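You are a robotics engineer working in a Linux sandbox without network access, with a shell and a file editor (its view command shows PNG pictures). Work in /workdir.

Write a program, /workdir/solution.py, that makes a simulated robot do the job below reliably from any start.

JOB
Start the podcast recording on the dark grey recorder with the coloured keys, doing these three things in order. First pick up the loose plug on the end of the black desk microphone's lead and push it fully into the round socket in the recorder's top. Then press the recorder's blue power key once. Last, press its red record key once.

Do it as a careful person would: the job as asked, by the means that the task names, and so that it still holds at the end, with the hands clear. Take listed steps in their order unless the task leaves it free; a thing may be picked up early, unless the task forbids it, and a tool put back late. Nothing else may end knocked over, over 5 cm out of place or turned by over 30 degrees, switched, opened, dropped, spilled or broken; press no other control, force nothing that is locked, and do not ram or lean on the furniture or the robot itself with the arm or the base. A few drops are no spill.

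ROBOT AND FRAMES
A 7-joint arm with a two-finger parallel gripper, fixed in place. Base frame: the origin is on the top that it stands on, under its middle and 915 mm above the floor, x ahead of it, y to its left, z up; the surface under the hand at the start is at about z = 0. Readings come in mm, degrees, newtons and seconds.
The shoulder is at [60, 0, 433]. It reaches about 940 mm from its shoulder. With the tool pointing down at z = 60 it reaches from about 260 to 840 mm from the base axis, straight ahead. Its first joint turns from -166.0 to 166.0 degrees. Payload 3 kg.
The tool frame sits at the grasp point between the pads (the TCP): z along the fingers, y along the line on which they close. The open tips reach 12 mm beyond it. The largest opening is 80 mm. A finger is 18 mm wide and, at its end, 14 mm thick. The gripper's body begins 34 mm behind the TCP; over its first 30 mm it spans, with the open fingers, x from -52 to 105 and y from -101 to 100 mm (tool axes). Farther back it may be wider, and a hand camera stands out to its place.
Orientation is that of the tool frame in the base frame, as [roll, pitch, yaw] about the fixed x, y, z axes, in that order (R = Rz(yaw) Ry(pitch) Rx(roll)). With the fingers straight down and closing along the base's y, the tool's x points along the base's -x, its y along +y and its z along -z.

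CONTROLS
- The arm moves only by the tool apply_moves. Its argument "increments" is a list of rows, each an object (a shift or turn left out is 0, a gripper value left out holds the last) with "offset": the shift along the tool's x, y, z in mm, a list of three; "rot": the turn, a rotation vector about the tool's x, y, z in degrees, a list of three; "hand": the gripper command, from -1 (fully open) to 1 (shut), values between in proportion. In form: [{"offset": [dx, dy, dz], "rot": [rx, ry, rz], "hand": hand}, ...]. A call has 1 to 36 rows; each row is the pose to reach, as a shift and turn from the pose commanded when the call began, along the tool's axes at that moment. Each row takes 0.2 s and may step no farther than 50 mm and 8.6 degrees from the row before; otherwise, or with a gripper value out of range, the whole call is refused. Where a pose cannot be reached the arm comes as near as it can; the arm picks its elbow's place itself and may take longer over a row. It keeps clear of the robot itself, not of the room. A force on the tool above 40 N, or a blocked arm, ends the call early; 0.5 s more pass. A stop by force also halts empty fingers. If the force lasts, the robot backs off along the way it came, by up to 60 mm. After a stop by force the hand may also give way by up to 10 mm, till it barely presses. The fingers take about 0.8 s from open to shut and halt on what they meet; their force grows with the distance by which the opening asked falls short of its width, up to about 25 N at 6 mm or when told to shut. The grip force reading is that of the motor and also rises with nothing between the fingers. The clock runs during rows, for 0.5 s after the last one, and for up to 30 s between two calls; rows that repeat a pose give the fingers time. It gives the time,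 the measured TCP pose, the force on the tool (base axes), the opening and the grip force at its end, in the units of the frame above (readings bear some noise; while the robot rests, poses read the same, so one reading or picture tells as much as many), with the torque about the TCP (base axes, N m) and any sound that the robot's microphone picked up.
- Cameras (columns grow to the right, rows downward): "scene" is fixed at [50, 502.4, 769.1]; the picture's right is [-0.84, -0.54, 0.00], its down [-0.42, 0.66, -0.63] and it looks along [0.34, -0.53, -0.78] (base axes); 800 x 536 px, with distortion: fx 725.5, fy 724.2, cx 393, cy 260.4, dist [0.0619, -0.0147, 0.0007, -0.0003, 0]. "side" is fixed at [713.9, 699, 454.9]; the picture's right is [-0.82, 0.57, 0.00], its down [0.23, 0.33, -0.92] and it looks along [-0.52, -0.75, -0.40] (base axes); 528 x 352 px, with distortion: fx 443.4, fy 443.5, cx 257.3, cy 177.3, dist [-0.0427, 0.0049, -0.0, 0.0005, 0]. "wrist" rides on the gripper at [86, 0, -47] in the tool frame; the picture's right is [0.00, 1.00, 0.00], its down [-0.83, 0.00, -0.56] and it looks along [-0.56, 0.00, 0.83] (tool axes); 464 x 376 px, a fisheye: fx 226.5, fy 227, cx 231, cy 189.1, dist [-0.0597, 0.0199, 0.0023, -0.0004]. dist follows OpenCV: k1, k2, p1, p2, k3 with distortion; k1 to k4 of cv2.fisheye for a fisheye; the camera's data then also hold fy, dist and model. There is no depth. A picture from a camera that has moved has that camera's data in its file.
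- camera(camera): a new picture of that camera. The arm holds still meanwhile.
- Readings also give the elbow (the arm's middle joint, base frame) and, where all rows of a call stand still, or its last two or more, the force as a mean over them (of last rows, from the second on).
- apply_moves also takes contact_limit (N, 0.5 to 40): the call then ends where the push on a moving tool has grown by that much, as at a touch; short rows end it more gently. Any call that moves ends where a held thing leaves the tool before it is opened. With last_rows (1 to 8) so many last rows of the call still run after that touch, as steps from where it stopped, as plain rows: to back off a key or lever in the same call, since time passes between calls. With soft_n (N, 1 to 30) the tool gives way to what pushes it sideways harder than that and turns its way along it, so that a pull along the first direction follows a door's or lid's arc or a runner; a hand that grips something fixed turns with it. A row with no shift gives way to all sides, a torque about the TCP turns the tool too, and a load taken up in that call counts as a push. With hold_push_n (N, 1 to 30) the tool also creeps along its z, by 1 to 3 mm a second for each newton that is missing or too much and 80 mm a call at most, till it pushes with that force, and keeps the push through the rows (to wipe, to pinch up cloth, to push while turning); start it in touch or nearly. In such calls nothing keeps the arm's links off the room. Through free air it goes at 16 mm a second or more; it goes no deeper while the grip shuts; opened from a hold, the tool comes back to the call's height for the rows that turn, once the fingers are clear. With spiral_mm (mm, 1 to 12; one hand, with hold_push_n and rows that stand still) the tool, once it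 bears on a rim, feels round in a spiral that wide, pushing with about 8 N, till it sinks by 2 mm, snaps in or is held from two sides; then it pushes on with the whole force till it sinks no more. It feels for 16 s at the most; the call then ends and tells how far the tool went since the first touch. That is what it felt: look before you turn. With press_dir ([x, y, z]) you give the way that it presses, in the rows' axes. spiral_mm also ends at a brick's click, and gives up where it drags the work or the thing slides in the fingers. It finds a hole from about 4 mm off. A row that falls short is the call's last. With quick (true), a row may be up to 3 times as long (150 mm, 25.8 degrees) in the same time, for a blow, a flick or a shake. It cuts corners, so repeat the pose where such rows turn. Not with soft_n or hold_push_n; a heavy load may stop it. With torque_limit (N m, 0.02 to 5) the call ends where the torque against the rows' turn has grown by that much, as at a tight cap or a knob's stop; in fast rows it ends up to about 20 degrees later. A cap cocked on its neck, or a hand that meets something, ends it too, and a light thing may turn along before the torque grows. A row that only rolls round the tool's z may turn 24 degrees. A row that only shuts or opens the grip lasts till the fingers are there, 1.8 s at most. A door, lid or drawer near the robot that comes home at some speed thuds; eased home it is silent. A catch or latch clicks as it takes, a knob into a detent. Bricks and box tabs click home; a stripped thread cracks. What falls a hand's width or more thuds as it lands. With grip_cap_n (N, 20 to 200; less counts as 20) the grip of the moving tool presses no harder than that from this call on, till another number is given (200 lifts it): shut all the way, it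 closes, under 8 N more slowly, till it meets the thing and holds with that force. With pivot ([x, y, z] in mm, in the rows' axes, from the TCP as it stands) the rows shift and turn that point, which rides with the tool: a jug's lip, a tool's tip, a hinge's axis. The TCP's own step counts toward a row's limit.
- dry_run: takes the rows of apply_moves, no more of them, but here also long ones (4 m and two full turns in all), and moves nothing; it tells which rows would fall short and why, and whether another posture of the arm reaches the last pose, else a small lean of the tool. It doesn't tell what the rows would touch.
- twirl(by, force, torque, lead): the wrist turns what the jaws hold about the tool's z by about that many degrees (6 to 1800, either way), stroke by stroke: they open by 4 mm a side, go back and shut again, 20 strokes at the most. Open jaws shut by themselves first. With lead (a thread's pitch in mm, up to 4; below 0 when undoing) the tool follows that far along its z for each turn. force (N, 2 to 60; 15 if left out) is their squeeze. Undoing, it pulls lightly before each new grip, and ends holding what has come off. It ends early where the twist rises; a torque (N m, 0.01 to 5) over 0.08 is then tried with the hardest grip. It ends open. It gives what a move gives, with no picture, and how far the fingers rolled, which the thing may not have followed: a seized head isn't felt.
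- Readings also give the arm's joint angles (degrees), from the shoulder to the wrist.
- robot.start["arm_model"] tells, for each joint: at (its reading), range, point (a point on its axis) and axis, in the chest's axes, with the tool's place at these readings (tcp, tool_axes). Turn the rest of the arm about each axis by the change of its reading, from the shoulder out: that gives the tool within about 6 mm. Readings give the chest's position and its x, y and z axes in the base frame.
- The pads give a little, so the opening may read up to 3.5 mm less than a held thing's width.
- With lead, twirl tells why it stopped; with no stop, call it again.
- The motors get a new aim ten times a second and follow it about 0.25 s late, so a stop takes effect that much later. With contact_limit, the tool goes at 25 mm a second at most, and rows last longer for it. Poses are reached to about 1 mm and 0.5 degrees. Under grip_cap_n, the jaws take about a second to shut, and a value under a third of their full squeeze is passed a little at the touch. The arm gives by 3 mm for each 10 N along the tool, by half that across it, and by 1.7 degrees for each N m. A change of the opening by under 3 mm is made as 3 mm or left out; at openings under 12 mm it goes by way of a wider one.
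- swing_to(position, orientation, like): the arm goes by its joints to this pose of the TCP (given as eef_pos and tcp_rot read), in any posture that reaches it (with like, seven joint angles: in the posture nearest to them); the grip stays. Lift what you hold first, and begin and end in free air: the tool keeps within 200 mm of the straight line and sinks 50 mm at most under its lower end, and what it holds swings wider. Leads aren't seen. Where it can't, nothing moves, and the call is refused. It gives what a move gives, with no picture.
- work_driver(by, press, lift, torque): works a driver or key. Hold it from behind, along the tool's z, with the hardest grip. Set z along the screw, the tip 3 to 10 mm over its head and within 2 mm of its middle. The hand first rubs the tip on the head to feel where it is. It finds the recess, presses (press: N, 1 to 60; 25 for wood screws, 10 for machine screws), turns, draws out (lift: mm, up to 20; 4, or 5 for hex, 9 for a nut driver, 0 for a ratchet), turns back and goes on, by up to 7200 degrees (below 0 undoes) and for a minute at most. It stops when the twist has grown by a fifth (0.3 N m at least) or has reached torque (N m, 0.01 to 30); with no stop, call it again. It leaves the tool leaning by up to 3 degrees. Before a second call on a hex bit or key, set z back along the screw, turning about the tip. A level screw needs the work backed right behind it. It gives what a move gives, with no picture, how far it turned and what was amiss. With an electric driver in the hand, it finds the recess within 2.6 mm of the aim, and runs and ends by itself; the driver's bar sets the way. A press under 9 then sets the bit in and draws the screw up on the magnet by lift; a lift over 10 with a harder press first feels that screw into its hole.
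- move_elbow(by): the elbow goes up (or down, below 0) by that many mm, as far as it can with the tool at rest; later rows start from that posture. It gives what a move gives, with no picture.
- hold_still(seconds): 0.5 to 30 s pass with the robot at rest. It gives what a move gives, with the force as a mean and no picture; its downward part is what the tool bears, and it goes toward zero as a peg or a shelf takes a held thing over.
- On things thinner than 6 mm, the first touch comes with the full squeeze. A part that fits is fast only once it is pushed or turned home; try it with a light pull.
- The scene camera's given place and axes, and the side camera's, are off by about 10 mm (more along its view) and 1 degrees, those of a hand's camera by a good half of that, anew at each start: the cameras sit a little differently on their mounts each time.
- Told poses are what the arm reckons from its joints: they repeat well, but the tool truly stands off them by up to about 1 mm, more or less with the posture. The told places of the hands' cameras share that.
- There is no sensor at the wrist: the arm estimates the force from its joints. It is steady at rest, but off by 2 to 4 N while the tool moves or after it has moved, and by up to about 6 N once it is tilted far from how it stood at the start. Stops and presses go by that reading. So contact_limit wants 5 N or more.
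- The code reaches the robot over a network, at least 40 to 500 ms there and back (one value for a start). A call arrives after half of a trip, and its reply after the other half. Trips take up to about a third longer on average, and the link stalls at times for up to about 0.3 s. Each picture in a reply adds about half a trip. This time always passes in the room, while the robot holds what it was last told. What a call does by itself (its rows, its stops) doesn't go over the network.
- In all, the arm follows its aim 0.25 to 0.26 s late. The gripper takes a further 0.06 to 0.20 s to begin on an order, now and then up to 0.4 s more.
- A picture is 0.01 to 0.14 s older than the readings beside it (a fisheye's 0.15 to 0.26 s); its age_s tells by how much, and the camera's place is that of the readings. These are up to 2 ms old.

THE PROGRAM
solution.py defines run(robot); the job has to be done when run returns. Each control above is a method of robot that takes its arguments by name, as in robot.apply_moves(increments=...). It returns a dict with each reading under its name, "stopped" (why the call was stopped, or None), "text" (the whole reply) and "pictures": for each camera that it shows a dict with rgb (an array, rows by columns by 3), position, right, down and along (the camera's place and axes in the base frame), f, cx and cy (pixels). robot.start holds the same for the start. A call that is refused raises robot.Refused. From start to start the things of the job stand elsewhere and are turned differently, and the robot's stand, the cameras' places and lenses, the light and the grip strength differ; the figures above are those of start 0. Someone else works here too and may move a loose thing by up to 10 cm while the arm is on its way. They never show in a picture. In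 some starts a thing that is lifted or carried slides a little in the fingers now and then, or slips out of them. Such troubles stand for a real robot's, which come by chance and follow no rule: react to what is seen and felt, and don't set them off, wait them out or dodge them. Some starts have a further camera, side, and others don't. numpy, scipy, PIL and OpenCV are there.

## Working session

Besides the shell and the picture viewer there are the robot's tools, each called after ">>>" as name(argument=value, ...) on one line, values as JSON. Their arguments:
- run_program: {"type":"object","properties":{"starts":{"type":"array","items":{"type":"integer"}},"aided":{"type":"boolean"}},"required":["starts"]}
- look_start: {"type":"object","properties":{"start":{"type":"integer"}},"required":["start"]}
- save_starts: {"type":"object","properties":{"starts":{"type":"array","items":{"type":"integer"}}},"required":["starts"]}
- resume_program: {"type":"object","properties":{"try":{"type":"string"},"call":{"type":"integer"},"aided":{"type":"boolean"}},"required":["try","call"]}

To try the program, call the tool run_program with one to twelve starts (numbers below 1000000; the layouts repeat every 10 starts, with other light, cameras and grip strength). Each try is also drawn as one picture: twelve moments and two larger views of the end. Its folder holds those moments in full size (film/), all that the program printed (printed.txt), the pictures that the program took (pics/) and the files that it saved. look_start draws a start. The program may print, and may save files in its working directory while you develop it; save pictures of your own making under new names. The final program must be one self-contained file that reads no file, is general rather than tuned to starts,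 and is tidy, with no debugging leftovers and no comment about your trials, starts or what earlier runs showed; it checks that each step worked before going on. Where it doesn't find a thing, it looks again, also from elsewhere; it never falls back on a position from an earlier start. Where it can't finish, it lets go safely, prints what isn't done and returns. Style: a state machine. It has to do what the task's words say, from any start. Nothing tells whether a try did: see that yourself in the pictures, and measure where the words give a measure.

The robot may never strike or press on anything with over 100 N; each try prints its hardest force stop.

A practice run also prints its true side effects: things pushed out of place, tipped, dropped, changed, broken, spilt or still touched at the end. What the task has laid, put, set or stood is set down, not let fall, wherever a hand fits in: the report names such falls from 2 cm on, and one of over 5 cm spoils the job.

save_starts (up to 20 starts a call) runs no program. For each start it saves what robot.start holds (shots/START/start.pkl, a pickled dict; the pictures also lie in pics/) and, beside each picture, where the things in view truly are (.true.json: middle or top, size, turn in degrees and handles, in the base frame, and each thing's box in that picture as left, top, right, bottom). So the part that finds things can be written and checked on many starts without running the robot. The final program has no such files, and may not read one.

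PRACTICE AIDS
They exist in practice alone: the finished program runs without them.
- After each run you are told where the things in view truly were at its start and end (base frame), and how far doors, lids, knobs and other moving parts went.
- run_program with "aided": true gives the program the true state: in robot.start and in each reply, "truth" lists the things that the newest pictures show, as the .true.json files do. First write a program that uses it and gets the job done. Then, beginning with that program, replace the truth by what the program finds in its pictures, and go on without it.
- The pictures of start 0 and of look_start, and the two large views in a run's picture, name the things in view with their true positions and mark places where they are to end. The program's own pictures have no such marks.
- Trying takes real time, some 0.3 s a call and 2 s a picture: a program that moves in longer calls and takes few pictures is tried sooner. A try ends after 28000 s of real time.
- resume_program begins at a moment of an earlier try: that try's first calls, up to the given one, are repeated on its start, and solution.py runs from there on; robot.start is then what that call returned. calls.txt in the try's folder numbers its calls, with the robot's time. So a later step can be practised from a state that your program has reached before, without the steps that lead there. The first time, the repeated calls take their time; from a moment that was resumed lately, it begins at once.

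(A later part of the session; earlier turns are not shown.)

```bash
cd /workdir; cat src/4_job.py | sed -n 1,420p
```

```text
# --------------------------------------------------------------------------------------------- job

class Job:
    """A state machine: each state does one step, checks it, and returns the state that comes next."""

    STEPS = {"plug": "plug in the microphone", "power": "press the power key", "record": "press the record key"}
    MOST_VISITS = defaultdict(lambda: 15, inspect_plug=40, aim=25, press_power=6, press_record=6)
    # Where the hand's camera looks in the recorder's frame, with its heading, distance and tilt.
    OVERVIEWS = (((60, -110, 0), -90, 370, 20), ((70, -50, 0), -15, 380, 25))
    CLOSE_VIEWS = (((40, -110, KEY_Z), 20, 205, 0), ((10, 35, KEY_Z), 15, 200, 15), ((-25, -30, KEY_Z), -140, 205, 0))
    # The scores from which a measured plug is worth another look, and from which it is taken to be there.
    LIKELY, SURE = 1.05, 1.33
    CARRY_RADIUS = 215.0
    # With more than this angle between the fingers and the plug, the hand has no room at the socket.
    MOST_PITCH = 85.0
    # Seen from the recorder, the lead should leave the seated plug towards the back, away from the keys.
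    LEAD_AT_SOCKET = 40.0

    def __init__(self, robot):
        self.arm = Arm(robot)
        self.eyes = Eyes(robot, self.arm)
        self.planner = Planner(self.arm, robot.start)
        self.views = [self.eyes.view(camera, picture) for camera, picture in robot.start["pictures"].items()]
        self.visits = Counter()
        self.done = set()
        self.candidates = []
        self.searched = []
        self.plug = None
        self.confirmed = False
        self.lead = None
        self.grip = None
        self.lead_in_hand = 0.0
        self.picked_at = None
        self.misses = 0
        self.doubts = 0
        self.sounds_before = 0

    @property
    def recorder(self):
        return self.planner.recorder

    @property
    def microphone(self):
        return self.planner.microphone

    def run(self):
        state = self.find_recorder
        while state is not None:
            self.visits[state] += 1
            if self.visits[state] > self.MOST_VISITS[state.__name__]:
                state = self.give_up
            try:
                state = state()
            except Blocked as reason:
                print(f"Interrupted in {state.__name__}: {reason}")
                state = self.recover

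    # Looking

    def look_at(self, point, heading, distance, tilt=0.0):
        """Take a wrist picture with a point in its middle, from about this heading."""
        options = []
        for aside, farther in itertools.product((0, 20, -20, 45, -45, 90, -90, 135, -135), (0, 60, 130)):
            axes = hand_axes(heading + aside, tilt)
            eye = point - (distance + farther) * axes @ self.eyes.mount.R[:, 2]
            pose = within_reach(Pose(eye - axes @ self.eyes.mount.p, axes), point)
            here = self.arm.pose
            same = np.linalg.norm(pose.p - here.p) < 40 and angle_between(pose.R[:, 1], here.R[:, 1]) < 15
            options.append((abs(aside) / 5 + farther / 10 + 20 * same, [pose]))
        self.planner.go(options)
        self.arm.grip(FULL_OPENING)
        return self.eyes.look()

    def sight_keys(self, view):
        """The recorder's rough place in a view and the pixels of its keys, or None."""
        guess = spot_recorder(view, self.recorder.origin, 350) or self.recorder
        pixels = measure_keys(view, guess)
        return (guess, pixels) if len(pixels) >= 3 else None

    def track_recorder(self, view):
        """Measure the recorder's place anew; returns whether it has moved, or None if it isn't seen."""
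        sighting = self.sight_keys(view)
        if sighting is None:
            return None
        recorder, _, misfit = fit_recorder([(view, sighting[1])], sighting[0], self.eyes.errors)
        if misfit > 2:
            return None
        moved = (np.linalg.norm(recorder.point(*KEYS_MIDDLE) - self.recorder.point(*KEYS_MIDDLE)) > 2.5
                 or abs(wrap(recorder.yaw - self.recorder.yaw)) > 1.5)
        if moved:
            self.planner.recorder = recorder
        return moved

    def locate_microphone(self, views):
        place, score = find_microphone(views, self.recorder, self.recorder.origin, 400)
        self.planner.microphone = place if score > 1.2 else self.microphone

    def microphone_moved(self, views):
        """Whether the microphone shows much better somewhere else than where it was."""
        here, around = (find_microphone(views, self.recorder, self.microphone, half)[1] for half in (16, 128))
        return around > here + 0.8

    def times_searched(self, plug):
        return sum(np.linalg.norm(middle_of(plug) - place) < 40 for place in self.searched)

    def loose_in_socket(self):
        return Plug(self.recorder.point(*SOCKET, LOOSE_Z), UP, 0)

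    # Handling the plug

    def foot_height(self):
        return (self.arm.pose.p + self.arm.pose.R @ self.grip.foot)[2]

    def socket_heading(self):
        return self.recorder.yaw + np.clip(self.LEAD_AT_SOCKET - self.lead_in_hand, -10, 70)

    def stand_off(self):
        """The pose from which the held plug shows against a bare part of the panel, with the keys in view."""
        heading = self.socket_heading()
        return Pose(self.recorder.point(-31, 40, 110) + 41 * level(heading), hand_axes(heading))

    def carry_to(self, goal):
        """Carry the plug round the microphone, high enough for the lead to clear the recorder but stay slack."""
        start, microphone = self.arm.pose, self.microphone
        first, last = bearing_of(start.p - microphone), bearing_of(goal.p - microphone)
        back = bearing_of(self.recorder.point(-10, 38, 0) - microphone)
        h0, h1 = self.arm.heading(), heading_and_lean(goal)[0]
        options = []
        for wider, lower in itertools.product((0, 30, 60), (0, 35, 70)):
            poses = []
            for share in np.linspace(0, 1, 7):
                bearing = first + share * (wrap(last - first) - 10)
                height = np.interp(wrap(bearing - back), (-10, 20, 45, 100), (170, 235, 245, 185))
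                place = microphone + (self.CARRY_RADIUS + wider) * level(bearing)
                poses.append(within_reach(Pose(at_height(place, max(height - lower, 150)),
                                               hand_axes(h0 + share * (h1 - h0)))))
            options.append((wider / 5 + lower / 7, poses + [goal]))
        self.arm.move(*self.planner.go_straight(options)[1:], step=25)

    def push_home(self, spiral):
        """Push the plug down, feeling for the hole; returns whether it has snapped in."""
        self.arm.call([self.arm.pose] * 5, hold_push_n=24, spiral_mm=spiral, press_dir=(-UP @ self.arm.pose.R).tolist())
        return self.arm.heard("snap", self.sounds_before)

    def open_wide(self, pose, widths):
        """Open the fingers to the first of these widths that there is room for in a pose."""
        self.arm.grip(next((width for width in widths if self.planner.room_for(pose, width) > 3), 28))

    def leave_plug(self):
        """Open the fingers and draw them up and back, turning them upright so that no lead stays lying on them."""
        self.open_wide(shifted(self.arm.pose, 15 * UP), (FULL_OPENING, 60, 45))
        start = self.arm.pose
        back = -unit(start.R[:, 0] * [1, 1, 0])
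        upright = start.R @ turn([0, min(angle_between(start.R[:, 0], UP) - 70, 0), 0])
        steps = ((14, 6, start.R), (40, 40, start.R), (50, 40, upright), (100, 40, upright))
        self.arm.move(*(within_reach(Pose(start.p + up * UP + away * back, axes)) for up, away, axes in steps), step=12)

    def ways_in(self, plug, ways, floor):
        """The options for taking hold, from ways of holding that are each a drawback, a side and a pitch."""
        approach = plug.axis if plug.axis[2] > 0.7 else UP
        poses = [(drawback, grasp_pose(plug, toward, pitch, floor)) for drawback, toward, pitch in ways]
        return [(drawback, [within_reach(shifted(pose, 90 * approach)), shifted(pose, 15 * approach), pose])
                for drawback, pose in poses if pose is not None and self.planner.room_for(pose, 28) > 0]

    def close_in(self, over, around, widths):
        """Come down with the fingers open, and shut them."""
        self.open_wide(over, widths)
        self.arm.move(over, step=15, tolerance=1.2)
        self.arm.grip(26)
        self.arm.move(around, step=5)
        self.arm.grip(0)
        self.picked_at = self.arm.pose

    def slackened(self, pose, rise, most):
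        """The pose raised, and brought nearer to the microphone by so much at most, so that the lead stays slack."""
        out = (pose.p - self.microphone) * [1, 1, 0]
        return shifted(pose, rise * UP - np.clip(np.linalg.norm(out) - self.CARRY_RADIUS, 0, most) * unit(out))

    def put_down(self, down):
        """Bring the hand to the pose in which what it holds rests, or else lower it where it is, and let go."""
        start, over = self.arm.pose, within_reach(shifted(down, 45 * UP))
        with contextlib.suppress(Blocked):
            if np.linalg.norm((down.p - start.p)[:2]) > 45:
                if self.recorder.local(start.p)[1] > -RECORDER_HALF[1] - 20:
                    self.arm.move(within_reach(self.slackened(start, max(140 - start.p[2], 0), 50)), step=12)
                    self.carry_to(over)
                else:
                    self.arm.move(within_reach(self.slackened(start, 30, 15)), step=12)
                    self.planner.go_straight([(0, [over])])
                self.arm.move(shifted(down, 15 * UP), step=10)
        floors = self.recorder.floor_under(np.array([self.arm.pose.p, down.p]))
        drop = (self.arm.pose.p[2] - floors[0]) - (down.p[2] - floors[1]) + 2
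        self.arm.call([shifted(self.arm.pose, -share * drop * UP) for share in np.linspace(0, 1, 21)[1:]],
                      contact_limit=7)
        self.leave_plug()

    def put_back(self):
        """Set the plug down about where it was picked up, allowing for how far it has slid out of the fingers."""
        hang = HANG if self.arm.holds_lead() else -(self.picked_at.R @ self.grip.foot)[2]
        rise = max(self.plug.foot[2] + hang - self.picked_at.p[2], 0)
        slack = np.clip(self.planner.room_for(self.picked_at, 45) - 3, 0, 15)
        self.put_down(self.slackened(self.picked_at, rise, slack))

    def press(self, name):
        """Press a key once with the shut fingertips."""
        tries = self.visits[getattr(self, f"press_{name}")] - 1
        spot = self.recorder.key(name) + (6 * level(self.recorder.yaw - 90 * tries) if tries > 1 else 0)
        options = []
        for heading, tilt in itertools.product((-60, -40, -20, -85, -120, -140, 0, 40), (0, 12, 22, 32)):
            axes = hand_axes(self.recorder.yaw + heading, tilt)
            touch = Pose(spot - axes @ [-9 if tilt else 0, 0, 12], axes)
            options.append((abs(heading + 55) / 10 + abs(tilt - 12) / 4,
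                            [within_reach(shifted(touch, 110 * UP)), shifted(touch, 40 * UP), touch]))
        self.arm.grip(0)
        _, near, touch = self.planner.go(options)
        moved = self.track_recorder(self.eyes.look())
        if moved is None or moved:
            return self.check
        self.arm.move(near, shifted(touch, 12 * UP), step=20, tolerance=1)
        since = len(self.arm.sounds)
        heights = (*np.linspace(11.4, -7.8, 33), -7.8, 5, 15)
        self.arm.call([shifted(touch, height * UP) for height in heights], contact_limit=11 + 2 * tries, last_rows=2)
        if self.arm.heard("click", since):
            self.done.add(name)
        self.arm.move(near)
        return self.check

    # States

    def find_recorder(self):
        self.views = self.views or self.eyes.look_from_afar() + [self.eyes.look()]
        self.planner.recorder = next(filter(None, map(spot_recorder, self.views)), None)
        if self.recorder is None:
            sweep = (30, 30, -90, -30, 60)[self.visits[self.find_recorder] % 5 - 1]
            bearing = bearing_of(self.arm.pose.p - SHOULDER) + sweep
            lookout = Pose(at_height(SHOULDER + 400 * level(bearing), 300), hand_axes(bearing + 180))
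            self.arm.move(raised(self.arm.pose, 280), lookout, contact_limit=12)
            self.views = []
            return self.find_recorder
        front = self.recorder.point(0, -110, max(self.arm.pose.p[2], 280))
        self.arm.move(raised(self.arm.pose, 280), within_reach(Pose(front, self.arm.pose.R)))
        return self.survey

    def survey(self):
        """Measure the recorder's place and the cameras' errors from several sides, and find the microphone."""
        views, sightings, self.views = self.views, [], []
        aside = (0, 20, -20)[(self.visits[self.survey] - 1) % 3]
        for lookouts in (self.OVERVIEWS, self.CLOSE_VIEWS):
            for point, heading, distance, tilt in lookouts:
                view = self.look_at(self.recorder.point(*point), self.recorder.yaw + heading + aside, distance, tilt)
                views.append(view)
                sighting = self.sight_keys(view)
                if sighting:
                    self.planner.recorder = sighting[0]
                    sightings.append((view, sighting[1]))
            views += self.eyes.look_from_afar()
            self.locate_microphone(views)
        if not sightings:
            return self.find_recorder
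        recorder, errors, misfit = fit_recorder(sightings, self.recorder, self.eyes.errors, ["wrist"])
        if len(sightings) < 3 or misfit > 1.5:
            return self.survey
        for view in views:
            sighting = view.tool is None and self.sight_keys(view)
            if sighting:
                _, errors, _ = fit_recorder(sightings + [(view, sighting[1])], recorder, errors, [view.camera])
        self.planner.recorder, self.planner.desk, self.eyes.errors = recorder, self.planner.desk or recorder, errors
        for view in views:
            view.correct(errors.get(view.camera, np.zeros(6)))
        self.locate_microphone(views)
        if self.microphone is None:
            return self.survey
        if "plug" in self.done:
            return self.check
        self.views = views
        return self.find_plug

    def find_plug(self):
        """List the likeliest places of the plug, with those last that have been searched in vain."""
        axes = sum(resting_axes(), [])
        plugs = plug_candidates(self.views, self.recorder, self.microphone, self.microphone, LEAD_LENGTH, axes, 6)
        plugs.sort(key=self.times_searched)
        self.candidates, self.views = self.candidates[:1] + plugs[:3], []
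        return self.inspect_plug

    def inspect_plug(self):
        """Look closely at the likeliest place, and measure the plug and its lead if they are there."""
        if not self.candidates:
            return self.survey
        guess = self.candidates.pop(0)
        aside = (0, 45, -45)[self.times_searched(guess) % 3]
        middle = middle_of(guess)
        self.searched.append(middle)
        toward = bearing_of(self.microphone - middle)
        lookouts = ((bearing_of(SHOULDER - middle), 220, 30), (toward - 50, 190, 0), (toward + 40, 190, 0))
        try:
            views = [self.look_at(middle, heading + aside, distance, tilt) for heading, distance, tilt in lookouts]
        except NoWay:
            return self.inspect_plug
        score, plug = measure_plug(views, self.recorder, self.microphone, middle)
        if score < self.SURE and np.linalg.norm(middle_of(self.loose_in_socket()) - middle) < 60 \
                and sum(socket_filled(view, self.recorder) for view in views) >= 2:
            plug = self.loose_in_socket()
        elif score < self.SURE or np.linalg.norm(middle_of(plug) - middle) > 45:
            if score > self.LIKELY and self.times_searched(plug) < 2:
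                self.candidates.insert(0, plug)
            return self.inspect_plug
        self.confirmed = self.plug is not None and np.linalg.norm(plug.foot - self.plug.foot) < 3
        self.plug, self.lead, self.searched = plug, trace_lead(views, plug, self.recorder, 180)[0], []
        return self.survey if self.microphone_moved(views + self.eyes.look_from_afar()) else self.grasp

    def grasp(self):
        """Take the plug so that the fingers miss the bend of its lead, and the lead doesn't hide it from the camera."""
        plug = self.plug
        near, far = lead_bearings(plug, self.lead)
        standing = plug.axis[2] > 0.7
        ways = [(pitch / 5, -UP, pitch) for pitch in (15, 30, 45, 55, 62, 68, 80, 90, 100)]
        for aside, pitch in itertools.product(range(-50, 51, 10) if standing else (), (15, 25, 5, 35, -5, -15)):
            low, high = sorted([-aside, wrap(far - near) - aside])
            in_the_way = max(abs(aside) - 25, 0) / 3 + max(20 - max(low, -high), 0) / 5
            ways.append((in_the_way + abs(pitch - 15) / 4, level(near + aside), pitch))
        self.candidates = [plug]
        try:
            _, over, around = self.planner.go(self.ways_in(plug, ways, self.recorder.floor_under(plug.foot)))
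            if not self.confirmed and darkness(self.eyes.look(), PLUG, plug.foot, plug.axis, 2) < 0.25:
                return self.inspect_plug
            self.close_in(over, around, (60, 45) if standing else (40,))
        except NoWay:
            return self.fetch
        if not self.arm.holds_plug():
            self.leave_plug()
            return self.inspect_plug
        self.misses, self.planner.leash = 0, LEASH
        self.grip = Plug((plug.foot - self.picked_at.p) @ self.picked_at.R, plug.axis @ self.picked_at.R, 0)
        bend = (self.lead[20] - plug.foot) @ self.picked_at.R @ turn([0, -pitch_of(self.grip), 0])
        self.lead_in_hand = -bearing_of(bend)
        return self.lift if pitch_of(self.grip) < self.MOST_PITCH else self.lay_out

    def fetch(self):
        """The hand can't take the plug where it is: take it by its lead instead."""
        options = []
        for index, sense in itertools.product(range(5, len(self.lead) - 1, 4), (1, -1)):
            along = sense * unit(self.lead[index + 1] - self.lead[index - 1])
            piece = Plug(self.lead[index] - GRIP_HEIGHT * along, along, 0)
            ways = [(index / 2 + abs(pitch - 90) / 5, -UP, pitch) for pitch in (90, 75, 60, 105, 120)]
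            options += self.ways_in(piece, ways, self.recorder.floor_under(self.lead[index]) - 1)
        _, over, around = self.planner.go(options)
        self.close_in(over, around, (30,))
        if not self.arm.holds_lead():
            self.leave_plug()
            return self.inspect_plug
        self.planner.leash = LEASH + 15 - 4 * np.linalg.norm(self.lead - around.p, axis=1).argmin()
        return self.lay_out

    def lay_out(self):
        """Lay the plug down in the open, turned so that the hand can then take it from behind."""
        was = at_height(middle_of(self.plug), self.recorder.floor_under(self.picked_at.p))
        self.planner.leash -= 40
        options = []
        for x, y, aside in itertools.product((-50, 10, 70), (-175, -220, -265), range(-150, 151, 30)):
            place = self.recorder.point(x, y, 0)
            swing = turn([0, 0, aside])
            bearing = bearing_of(self.lead[10] - was) + aside
            laid = [Plug(place + PLUG_RADIUS * UP - PLUG_LENGTH / 2 * axis, axis, 0)
                    for axis in level(bearing + np.array([-15, 15]))]
            awkward = min(self.planner.any_way([grasp_pose(plug, -UP, 66, 0) for plug in laid])[0], 100)
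            astray = abs(wrap(bearing - bearing_of(self.microphone - place)))
            room = min(box_distance(place, *STAND) - 50, np.linalg.norm(place - was) + 30, 130)
            options.append((awkward / 2 + (abs(aside) + astray) / 30 - room / 5,
                            [Pose(place + swing @ (self.picked_at.p - was), swing @ self.picked_at.R)]))
        (down,), _ = self.planner.choose(options, self.planner.any_way)
        self.put_down(down)
        self.candidates = [Plug(at_height(down.p, 0), UP, 0)]
        return self.inspect_plug

    def lift(self):
        self.arm.move(within_reach(self.slackened(self.arm.pose, 50, 25)), step=12)
        self.grip = fit_held_plug(self.eyes.look(), self.grip)
        return self.carry if self.arm.holds_plug() else self.recover

    def carry(self):
        self.carry_to(self.stand_off())
        return self.aim if self.arm.holds_plug() else self.recover

    def aim(self):
        """Measure once more where the recorder is and how the plug sits in the fingers."""
        self.planner.go_straight([(0, [self.stand_off()])])
        view = self.eyes.look()
        moved = self.track_recorder(view)
        if moved is None:
            self.arm.move(within_reach(Pose(self.recorder.point(-10, -20, 170), hand_axes(self.recorder.yaw + 10))))
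            moved = self.track_recorder(self.eyes.look())
        if moved is None:
            return self.set_down
        if moved:
            self.arm.move(raised(self.arm.pose, 150))
            return self.aim
        self.grip = fit_held_plug(view, self.grip)
        return self.insert

    def insert(self):
        options = []
        for aside, slant in itertools.product((0, -20, 20, -45, 40, 60, -70, 80, 100), (0, -4, -8)):
            axes = hand_axes(self.socket_heading() + aside, pitch_of(self.grip) + slant)
            seated = Pose(self.recorder.point(*SOCKET, SEAT_Z) - axes @ self.grip.foot, axes)
            options.append((abs(aside) / 5 - slant, [shifted(seated, rise * UP) for rise in (38, 20, 0)]))
        try:
            _, above, _ = self.planner.go_straight(options)
        except NoWay:
            return self.lay_out
        self.arm.move(above, step=9, tolerance=0.8)
        self.sounds_before = len(self.arm.sounds)
        if self.push_home(5 if self.misses == 0 else 8):
            return self.release
        if not self.arm.holds_plug():
            return self.recover
        return self.rock if self.foot_height() < RIM_Z - 4 else self.withdraw
```

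```bash
cd /workdir; sed -n 420,520p src/4_job.py; grep -n "def key_cover" -A25 src/2_vision.py
```

```text
    def rock(self):
        """The plug is in the socket's mouth but jams: rock it, pushing at each slant, and go on where it gives."""
        slant, targets = 0, [-6, 6, -12, 12]
        for _ in range(5):
            target, height = targets.pop(0), self.foot_height()
            mouth = self.recorder.point(*SOCKET, RIM_Z - 4)
            swings = np.linspace(0, target - slant, math.ceil(abs(target - slant) / 2) + 1)[1:]
            self.arm.call([turned_about(self.arm.pose, mouth, [0, swing, 0]) for swing in swings])
            slant = target
            if self.push_home(1):
                return self.release
            if not self.arm.holds_plug():
                return self.recover
            if self.foot_height() < height - 1.5 and abs(slant) < 15:
                targets = [slant + math.copysign(6, slant)] + [other for other in targets if other * slant < 0]
            if not targets:
                break
        return self.withdraw

    def withdraw(self):
        self.misses += 1
        self.arm.move(shifted(self.arm.pose, (RIM_Z + 22 - self.foot_height()) * UP), step=8)
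        if not self.arm.holds_plug():
            return self.recover
        return self.aim if self.misses < 3 else self.set_down

    def set_down(self):
        """Put the plug back where it was, to take it anew."""
        self.put_back()
        return self.survey

    def release(self):
        self.done.add("plug")
        self.sounds_before, self.doubts = len(self.arm.sounds), 0
        self.leave_plug()
        return self.check

    def check(self):
        """See that the plug sits in the socket, and where the recorder and the microphone are now."""
        aside = (0, 30, -30)[(self.visits[self.check] - 1) % 3]
        view = self.look_at(self.recorder.point(-30, 20, 70), self.recorder.yaw - 70 + aside, 200)
        if self.track_recorder(view) is None or self.microphone_moved([view] + self.eyes.look_from_afar()):
            return self.survey
        self.doubts = 0 if socket_filled(view, self.recorder) else self.doubts + 1
        if self.arm.heard("pop", self.sounds_before) or self.doubts == 2:
            self.done.discard("plug")
            self.candidates = [self.loose_in_socket()]
            return self.survey
        if self.doubts:
            return self.check
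        if "power" not in self.done:
            return self.press_power
        return self.press_record if "record" not in self.done else self.finish

    def press_power(self):
        return self.press("power")

    def press_record(self):
        return self.press("record")

    def recover(self):
        """Get clear after a move was cut short or the plug was lost, and take stock."""
        if self.recorder is None:
            return self.find_recorder
        carrying = self.arm.hand == 1 and "plug" not in self.done
        if carrying:
            self.arm.call([self.arm.pose] * 4)
            if self.arm.holds_plug():
                self.arm.move(within_reach(shifted(self.arm.pose, 30 * UP)), step=10)
                return self.carry if self.visits[self.recover] % 2 else self.set_down
            if self.arm.holds_lead():
                return self.set_down
            self.arm.grip(FULL_OPENING)
            self.candidates = [Plug(at_height(self.arm.pose.p, self.recorder.floor_under(self.arm.pose.p)), UP, 0)]
        self.arm.move(raised(self.arm.pose, TRAVEL_HEIGHTS[0]), step=15)
        return self.inspect_plug if carrying else self.survey

    def finish(self):
        self.look_at(self.recorder.point(0, -20, PANEL_Z), self.recorder.yaw - 70, 280, 10)
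        print("The microphone is plugged in, and the power key and the record key have each been pressed once.")

    def give_up(self):
        with contextlib.suppress(Blocked):
            if self.arm.holds_plug():
                self.put_back()
        with contextlib.suppress(Blocked):
            self.arm.move(raised(self.arm.pose, TRAVEL_HEIGHTS[0]), step=15)
        left = [text for step, text in self.STEPS.items() if step not in self.done]
        print("Not done: " + ", ".join(left or ["check the result and move clear"]) + ".")


def run(robot):
    Job(robot).run()
413:def key_cover(view, recorder, name):
414-    """The share of a key's top, with a small margin inside its edge, that something dark hides."""
415-    points = desk_grid(recorder.key(name), KEY_RADIUS, 1) + KEY_Z * UP
416-    points = points[np.linalg.norm(points - recorder.key(name), axis=-1) < KEY_RADIUS - 2]
417-    light = view.sample(view.rgb.max(axis=2), points)
418-    return np.mean(light < 0.6 * np.percentile(light, 60))
419-
420-
421-def ridge(view, points, tangents):
422-    """How much each point looks like a piece of lead that runs along its tangent, from 0 to 1."""
423-    across = unit(np.cross(tangents, points - view.p)) * (LEAD_RADIUS + 3.5)
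424-    beside = np.minimum(view.sample(view.shade, points + across), view.sample(view.shade, points - across))
425-    return np.clip((beside - view.sample(view.shade, points)) / 0.3, 0, 1) * view.sees(points)
426-
427-
428-def trace_lead(views, plug, recorder, length):
429-    """Follow the lead from the plug's top; returns points 4 mm apart and how well they show, from 0 to 1."""
430-    spokes = level(np.arange(0, 360, 45.0))[:, :2]
431-    bends = np.r_[[[0, 0]], 0.1 * spokes, 0.25 * spokes, 0.45 * spokes]
432-    paths, tangents, scores = (plug.foot + PLUG_LENGTH * plug.axis)[None, None], plug.axis[None], np.zeros(1)
433-    for _ in range(length // 4):
434-        side = unit(np.cross(tangents, [0.6, 0.7, 0.39]))
435-        bent = unit(tangents[:, None] + bends @ np.stack([side, np.cross(tangents, side)], axis=1)).reshape(-1, 3)
436-        parent = np.repeat(np.arange(len(paths)), len(bends))
437-        points = paths[parent, -1] + 4 * bent
438-        gain = np.mean([ridge(view, points, bent) for view in views], axis=0)
```

```bash
cd /workdir; cat src/3_arm.py
```

```text
# --------------------------------------------------------------------------------------------- arm

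class Blocked(Exception):
    """A move that should have been free was cut short."""


class NoWay(Blocked):
    """A pose can't be reached, or not without touching things."""


def heading_and_lean(pose):
    """The pose's heading, counted within the range of the wrist's last joint, and the rest of its turn."""
    gap = bearing_of(pose.p - SHOULDER) + WRIST_GAP
    heading = gap + (bearing_of(pose.R[:, 1]) + 90 - gap) % 360
    return heading, turn_between(hand_axes(heading), pose.R)


def join(poses, step=35.0):
    """The rows that lead in straight lines from the first pose through the others."""
    path = []
    for start, end in zip(poses, poses[1:]):
        (h0, lean0), (h1, lean1) = heading_and_lean(start), heading_and_lean(end)
        if angle_between(start.R[:, 1], end.R[:, 1]) < 65:
            h1 = h0 + wrap(h1 - h0)
        swing = math.hypot(h1 - h0, np.linalg.norm(lean1 - lean0))
        count = math.ceil(max(np.linalg.norm(end.p - start.p) / step, swing / 7) - 0.02)
        for share in np.linspace(0, 1, count + 1)[1:]:
            path.append(Pose(start.p + share * (end.p - start.p),
                             hand_axes(h0 + share * (h1 - h0)) @ turn(lean0 + share * (lean1 - lean0))))
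    return path or [poses[-1]]


def shifted(pose, shift):
    return Pose(pose.p + shift, pose.R)


def turned_about(pose, point, rotation_vector):
    """The pose after a turn, given in its own axes, about a point."""
    axes = pose.R @ turn(rotation_vector)
    return Pose(point + axes @ ((pose.p - point) @ pose.R), axes)


def within_reach(pose, pivot=None):
    """The pose, leaned just so far that the wrist is neither too near to the shoulder nor too far from it."""
    out = unit((pose.p - SHOULDER) * [1, 1, 0])
    for lean in sorted(range(-30, 41), key=abs):
        leaned = turned_about(pose, pose.p if pivot is None else pivot, lean * np.cross(UP, out) @ pose.R)
        fingers = leaned.R[:, 2]
        wrist = leaned.p - WRIST_BEHIND * fingers - WRIST_ASIDE * unit(out - fingers * (out @ fingers))
        if WRIST_REACH[0] < np.linalg.norm(wrist - SHOULDER) < WRIST_REACH[1]:
            return leaned
    return pose


def grasp_pose(plug, toward, pitch, floor):
    """The hand's pose with the plug between its pads, or None if there is no such pose.

    With no pitch the fingers point along the plug and the camera is on its side toward; with some, the wrist
    leans away from that side. The fingertips stay clear of the floor now and of the socket's rim later.
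    """
    across = np.cross(toward, plug.axis)
    if np.linalg.norm(across) < 0.5:
        return None
    across = unit(across)
    axes = np.c_[np.cross(across, -plug.axis), across, -plug.axis] @ turn([0, pitch, 0])
    if axes[2, 2] > -0.7:
        return None
    crossing = plug.foot + GRIP_HEIGHT * plug.axis
    lowest_tip = crossing[2] + 12 * axes[2, 2] - 9 * abs(axes[2, 0])
    return Pose(crossing + max(floor + 2 - lowest_tip, 0) * axes[:, 2] / axes[2, 2], axes)


def raised(pose, height):
    """The pose over this one at a height, or the pose itself if it is about as high already."""
    return pose if pose.p[2] > height - 8 else within_reach(Pose(at_height(pose.p, height), pose.R))


class Arm:
    """The robot's moves and its latest readings."""

    def __init__(self, robot):
        self.robot = robot
        self.hand = -1.0
        self.sounds = []
        self.read(robot.start)

    def read(self, reply):
        axes = Rotation.from_euler("xyz", reply["tcp_rot"], degrees=True).as_matrix()
        self.pose = Pose(np.array(reply["eef_pos"], float), axes)
        self.joints = np.array(reply["joint angles"], float)
        self.opening = reply["gripper_width"]
        if reply.get("heard"):
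            self.sounds.append(str(reply["heard"]))

    def heading(self):
        """The heading, counted as the wrist stands now, and kept away from the ends of the last joint's range."""
        gap = bearing_of(self.pose.p - SHOULDER) + WRIST_GAP
        rough = gap + 180 - WRIST_GAP - self.joints[6]
        return np.clip(rough + wrap(heading_and_lean(self.pose)[0] - rough), gap + 20, gap + 340)

    def heard(self, sound, since):
        return any(sound in entry for entry in self.sounds[since:])

    def order(self, control, **arguments):
        """Use one of the robot's controls; returns why it stopped early, or None."""
        try:
            reply = control(**arguments)
        except self.robot.Refused as refusal:
            raise Blocked(refusal) from refusal
        self.read(reply)
        return reply["stopped"]

    def call(self, path, **options):
        """Go through the poses in one call; returns why it stopped early, or None."""
        rows = [{"offset": ((pose.p - self.pose.p) @ self.pose.R).tolist(),
                 "rot": turn_between(self.pose.R, pose.R).tolist(), "hand": self.hand} for pose in path]
        return self.order(self.robot.apply_moves, increments=rows, **options)

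    def follow(self, path, tolerance=4.0, **options):
        """Go along a path that should be free, and come to rest at its end."""
        for part in np.array_split(np.arange(len(path)), math.ceil(len(path) / 20)):
            rows = [path[i] for i in part]
            stop = self.call(rows + rows[-1:] * (2 if part[-1] == len(path) - 1 else 0), **options)
            if stop:
                raise Blocked(stop)
        if np.linalg.norm(self.pose.p - path[-1].p) > tolerance:
            stop = self.call(join([self.pose, path[-1]], 10) + path[-1:] * 2, **options)
            if stop:
                raise Blocked(stop)
            if np.linalg.norm(self.pose.p - path[-1].p) > 12:
                raise NoWay("a pose is out of reach")

    def move(self, *poses, step=35.0, **options):
        self.follow(join([self.pose, *poses], step), **options)

    def swing(self, goal, joints):
        """Go to a pose by the joints, ending in the given posture."""
        angles = Rotation.from_matrix(goal.R).as_euler("xyz", degrees=True)
        stop = self.order(self.robot.swing_to, position=goal.p.tolist(), orientation=angles.tolist(),
                          like=joints.tolist())
        if stop:
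            raise Blocked(stop)

    def grip(self, opening):
        hand = 1 - 2 * opening / FULL_OPENING
        if hand != self.hand:
            self.hand = hand
            self.call([self.pose] * 3)

    def holds_plug(self):
        return self.hand == 1 and abs(self.opening - 2 * PLUG_RADIUS + 1) < 3.5

    def holds_lead(self):
        return self.hand == 1 and 2 < self.opening and not self.holds_plug()


class Linkage:
    """The arm's kinematics, and its bulk as a set of spheres."""

    # Spheres in the tool's frame, as x, y, z and radius. Those of the fingers cover every opening.
    FINGERS = np.array([(0, y, -8, 22) for y in (-38, 0, 38)], float)
    HAND = np.array([(x, y, -44, 10) for x in (-20, 20) for y in (-91, -45, 0, 45, 91)]
                    + [(-42, 0, -44, 10), (60, 0, -44, 10), (95, -15, -44, 10), (95, 15, -44, 10), (72, 0, -68, 33),
                       (0, -66, -72, 35), (0, 66, -72, 35), (0, 0, -125, 52), (0, 0, -200, 55), (0, 0, -255, 50)],
                    float)

    def __init__(self, start):
        model = start["arm_model"]
        chest, axes = np.array(start["chest position"]), np.array(start["chest axes"])
        self.zero = np.array(model["at"])
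        self.limits = np.array(model["range"]).T + [[2], [-2]]
        self.points = chest + np.array(model["point"]) @ axes
        self.axes = unit(np.array(model["axis"]) @ axes)
        self.tool = Pose(chest + np.array(model["tcp"]) @ axes, (np.array(model["tool_axes"]) @ axes).T)

    def forward(self, joints):
        """The tool's pose, and a point on each joint's axis with its direction."""
        rotation, shift = np.eye(3), np.zeros(3)
        points, axes = [], []
        for point, axis, own in zip(self.points, self.axes, turn(self.axes * (joints - self.zero)[:, None])):
            points.append(rotation @ point + shift)
            axes.append(rotation @ axis)
            shift = shift + rotation @ (point - own @ point)
            rotation = rotation @ own
        return Pose(rotation @ self.tool.p + shift, rotation @ self.tool.R), np.array(points), np.array(axes)

    def track(self, joints, goal):
        """The joint angles that reach a nearby pose with least motion, and by how much they miss it."""
        for _ in range(10):
            tool, points, axes = self.forward(joints)
            miss = np.r_[(goal.p - tool.p) / 1000, np.radians(tool.R @ turn_between(tool.R, goal.R))]
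            if np.linalg.norm(miss) < 1e-3:
                break
            jacobian = np.r_[np.cross(axes, tool.p - points).T / 1000, axes.T]
            change = jacobian.T @ np.linalg.solve(jacobian @ jacobian.T + 4e-4 * np.eye(6), miss)
            joints = np.clip(joints + np.degrees(change) / max(1, 2 * np.abs(change).max()), *self.limits)
        return joints, 1000 * np.linalg.norm(miss)

    def track_all(self, joints, path):
        """The joint angles at the start of a path and at each of its poses, and the worst miss."""
        postures, worst = [joints], 0.0
        for pose in path:
            joints, miss = self.track(joints, pose)
            postures.append(joints)
            worst = max(worst, miss)
        return postures, worst

    def posture(self, goal):
        """The joint angles that reach a pose with the elbow up and the forearm little twisted, and their miss."""
        bearing = bearing_of(goal.p - SHOULDER)
        joints = np.array([bearing, 10, 0, 145, 0, 25, 180 + bearing - heading_and_lean(goal)[0]])
        for untwist in (1, 0.5, 0.7, 1):
            joints, miss = self.track(joints * [1, 1, untwist, 1, untwist, 1, 1], goal)
        return joints, miss

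    def spheres(self, joints):
        """The centres and radii of the spheres that make up the fingers, the hand and the forearm."""
        tool, points, axes = self.forward(joints)
        elbow, wrist, bulge = points[3], points[4], axes[5]
        forearm = [wrist + share * (elbow - wrist) + aside * bulge
                   for share, aside in ((0, 0), (0, 75), (0.2, 70), (0.4, 45), (0.6, 15), (0.8, 0))]
        hand = np.r_[self.FINGERS, self.HAND]
        return np.r_[tool.p + hand[:, :3] @ tool.R.T, forearm], np.r_[hand[:, 3], [57] * len(forearm)]


class Planner:
    """Chooses poses and ways that the arm can reach and that keep it clear of the things on the desk."""

    # The room wanted from the desk, the recorder and its knobs; from the robot's stand and column, the things at the
    # back and the microphone; and, while the plug is held, before its lead comes taut.
    MARGINS = np.array([4, 4, 8, 15, 15, 15, 35, 15])

    def __init__(self, arm, start):
        self.arm = arm
        self.linkage = Linkage(start)
        self.recorder = None
        # The recorder's place as first measured, which also tells where the back of the desk is.
        self.desk = None
        self.microphone = None
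        self.leash = LEASH

    def clearances(self, centres, radii):
        """Each sphere's distance from each thing, with the things in rows."""
        local, on_desk = self.recorder.local(centres), (self.desk or self.recorder).local(centres)
        knobs = [post_distance(local, place, 0, RIM_Z - 13) - 13 for place in (SOCKET, *FADERS)]
        microphone = (np.full(len(centres), 1000.0) if self.microphone is None
                      else post_distance(centres, self.microphone, 0, MICROPHONE_TOP - 25) - 29)
        return np.array([centres[:, 2], box_distance(local, [*-RECORDER_HALF, 0], [*RECORDER_HALF, KEY_Z]),
                         np.min(knobs, axis=0), box_distance(centres, *STAND),
                         post_distance(centres, SHOULDER, 0, SHOULDER[2]) - 80,
                         np.minimum(BACK_ROW - on_desk[:, 1], box_distance(on_desk, *SHELF)), microphone]) - radii

    def room_for(self, pose, opening):
        """How far the hand, with its fingers this far apart, would be from the nearest thing."""
        fingers = [(0, side * (opening / 2 + y), z, 8) for side in (-1, 1) for y, z in ((7, 4), (13, -18))]
        spheres = np.r_[fingers, self.linkage.HAND]
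        return self.clearances(pose.p + spheres[:, :3] @ pose.R.T, spheres[:, 3]).min()

    def gaps(self, joints):
        """The room that is left in a posture, in the order of MARGINS. The fingers may touch the desk and recorder."""
        centres, radii = self.linkage.spheres(joints)
        clearances = self.clearances(centres, radii)
        clearances[:3, :len(self.linkage.FINGERS)] = 1000
        stretch = 0
        if self.arm.holds_plug() or self.arm.holds_lead():
            stretch = np.linalg.norm(centres[1] + 9 * UP - self.microphone - self.desk.axes @ LEAD_ROOT)
        return np.append(clearances.min(axis=1), self.leash - stretch)

    def risk(self, postures, miss):
        """By how much, in all, the arm would lack room in these postures, miss its poses or twist its forearm."""
        gaps = np.array([self.gaps(joints) for joints in postures])
        cost = np.maximum(self.MARGINS - gaps, 0) + 5 * np.maximum(-gaps, 0)
        allowed = np.where(cost[0] > 0, 1.1 * cost[0] + 3, 0)
        twist = max(abs(postures[-1][4]) - 70, 0) / 8
        return np.maximum(cost.max(axis=0) - allowed, cost[-1]).sum() + 3 * max(miss - 2, 0) + twist

    def any_way(self, poses):
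        """The risk of being at each of the poses, however the arm gets there."""
        return sum(self.risk([joints], miss) for joints, miss in map(self.linkage.posture, poses)), None

    def straight_way(self, poses):
        """The risk of going through the poses in straight lines, and that way."""
        return self.risk(*self.linkage.track_all(self.arm.joints, join([self.arm.pose, *poses]))), None

    def high_way(self, poses):
        """The least risky way to the first pose by rising, swinging and coming down; the rest go straight on."""
        ways = []
        for height in TRAVEL_HEIGHTS:
            leave, arrive = raised(self.arm.pose, height), raised(poses[0], height)
            rising, miss_up = self.linkage.track_all(self.arm.joints, join([self.arm.pose, leave]))
            joints, miss_over = self.linkage.posture(arrive)
            swinging = list(np.linspace(rising[-1], joints, 2 + int(np.abs(joints - rising[-1]).max() / 10)))
            sinking, miss_down = self.linkage.track_all(joints, join([arrive, *poses]))
            lowest = min(self.linkage.forward(posture)[0].p[2] for posture in swinging)
            risk = self.risk(rising + swinging + sinking, max(miss_up, miss_over, miss_down))
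            ways.append((risk + max(TRAVEL_HEIGHTS[0] - 15 - lowest, 0), (leave, arrive, joints)))
            if ways[-1][0] < 1:
                break
        return min(ways, key=lambda way: way[0])

    def choose(self, options, way_for):
        """The best of several options, each a drawback and a list of poses; returns its poses and its way."""
        best = (math.inf, None, None)
        for drawback, poses in sorted(options, key=lambda option: option[0]):
            if drawback >= best[0]:
                break
            risk, way = way_for(poses)
            if risk < MOST_RISK and drawback + risk < best[0]:
                best = (drawback + risk, poses, way)
        if best[1] is None:
            raise NoWay("there is no free way")
        return best[1:]

    def go_straight(self, options):
        """Go straight to the first pose of the best option if that is possible, else over everything."""
        try:
            poses, _ = self.choose(options, self.straight_way)
        except NoWay:
            return self.go(options)
        self.arm.move(poses[0], step=20)
        return poses

    def go(self, options):
        """Go over everything to the first pose of the best option, and return that option's poses."""
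        poses, (leave, arrive, joints) = self.choose(options, self.high_way)
        if leave is not self.arm.pose:
            self.arm.move(leave, step=25)
        self.arm.swing(arrive, joints)
        if arrive is not poses[0]:
            self.arm.move(poses[0], step=25)
        return poses


class Eyes:
    """The cameras, with what is known of their errors."""

    def __init__(self, robot, arm):
        self.robot, self.arm = robot, arm
        pictures = robot.start["pictures"]
        self.fixed = [name for name in pictures if name != "wrist"]
        camera = View("wrist", pictures["wrist"]).told
        self.mount = Pose((camera.p - arm.pose.p) @ arm.pose.R, arm.pose.R.T @ camera.R)
        self.errors = {}

    def view(self, camera, picture):
        view = View(camera, picture, self.mount if camera == "wrist" else None, self.arm.opening)
        view.correct(self.errors.get(camera, np.zeros(6)))
        return view

    def look(self, camera="wrist"):
        return self.view(camera, self.robot.camera(camera=camera)["pictures"][camera])

    def look_from_afar(self):
        return [self.look(camera) for camera in self.fixed]
```

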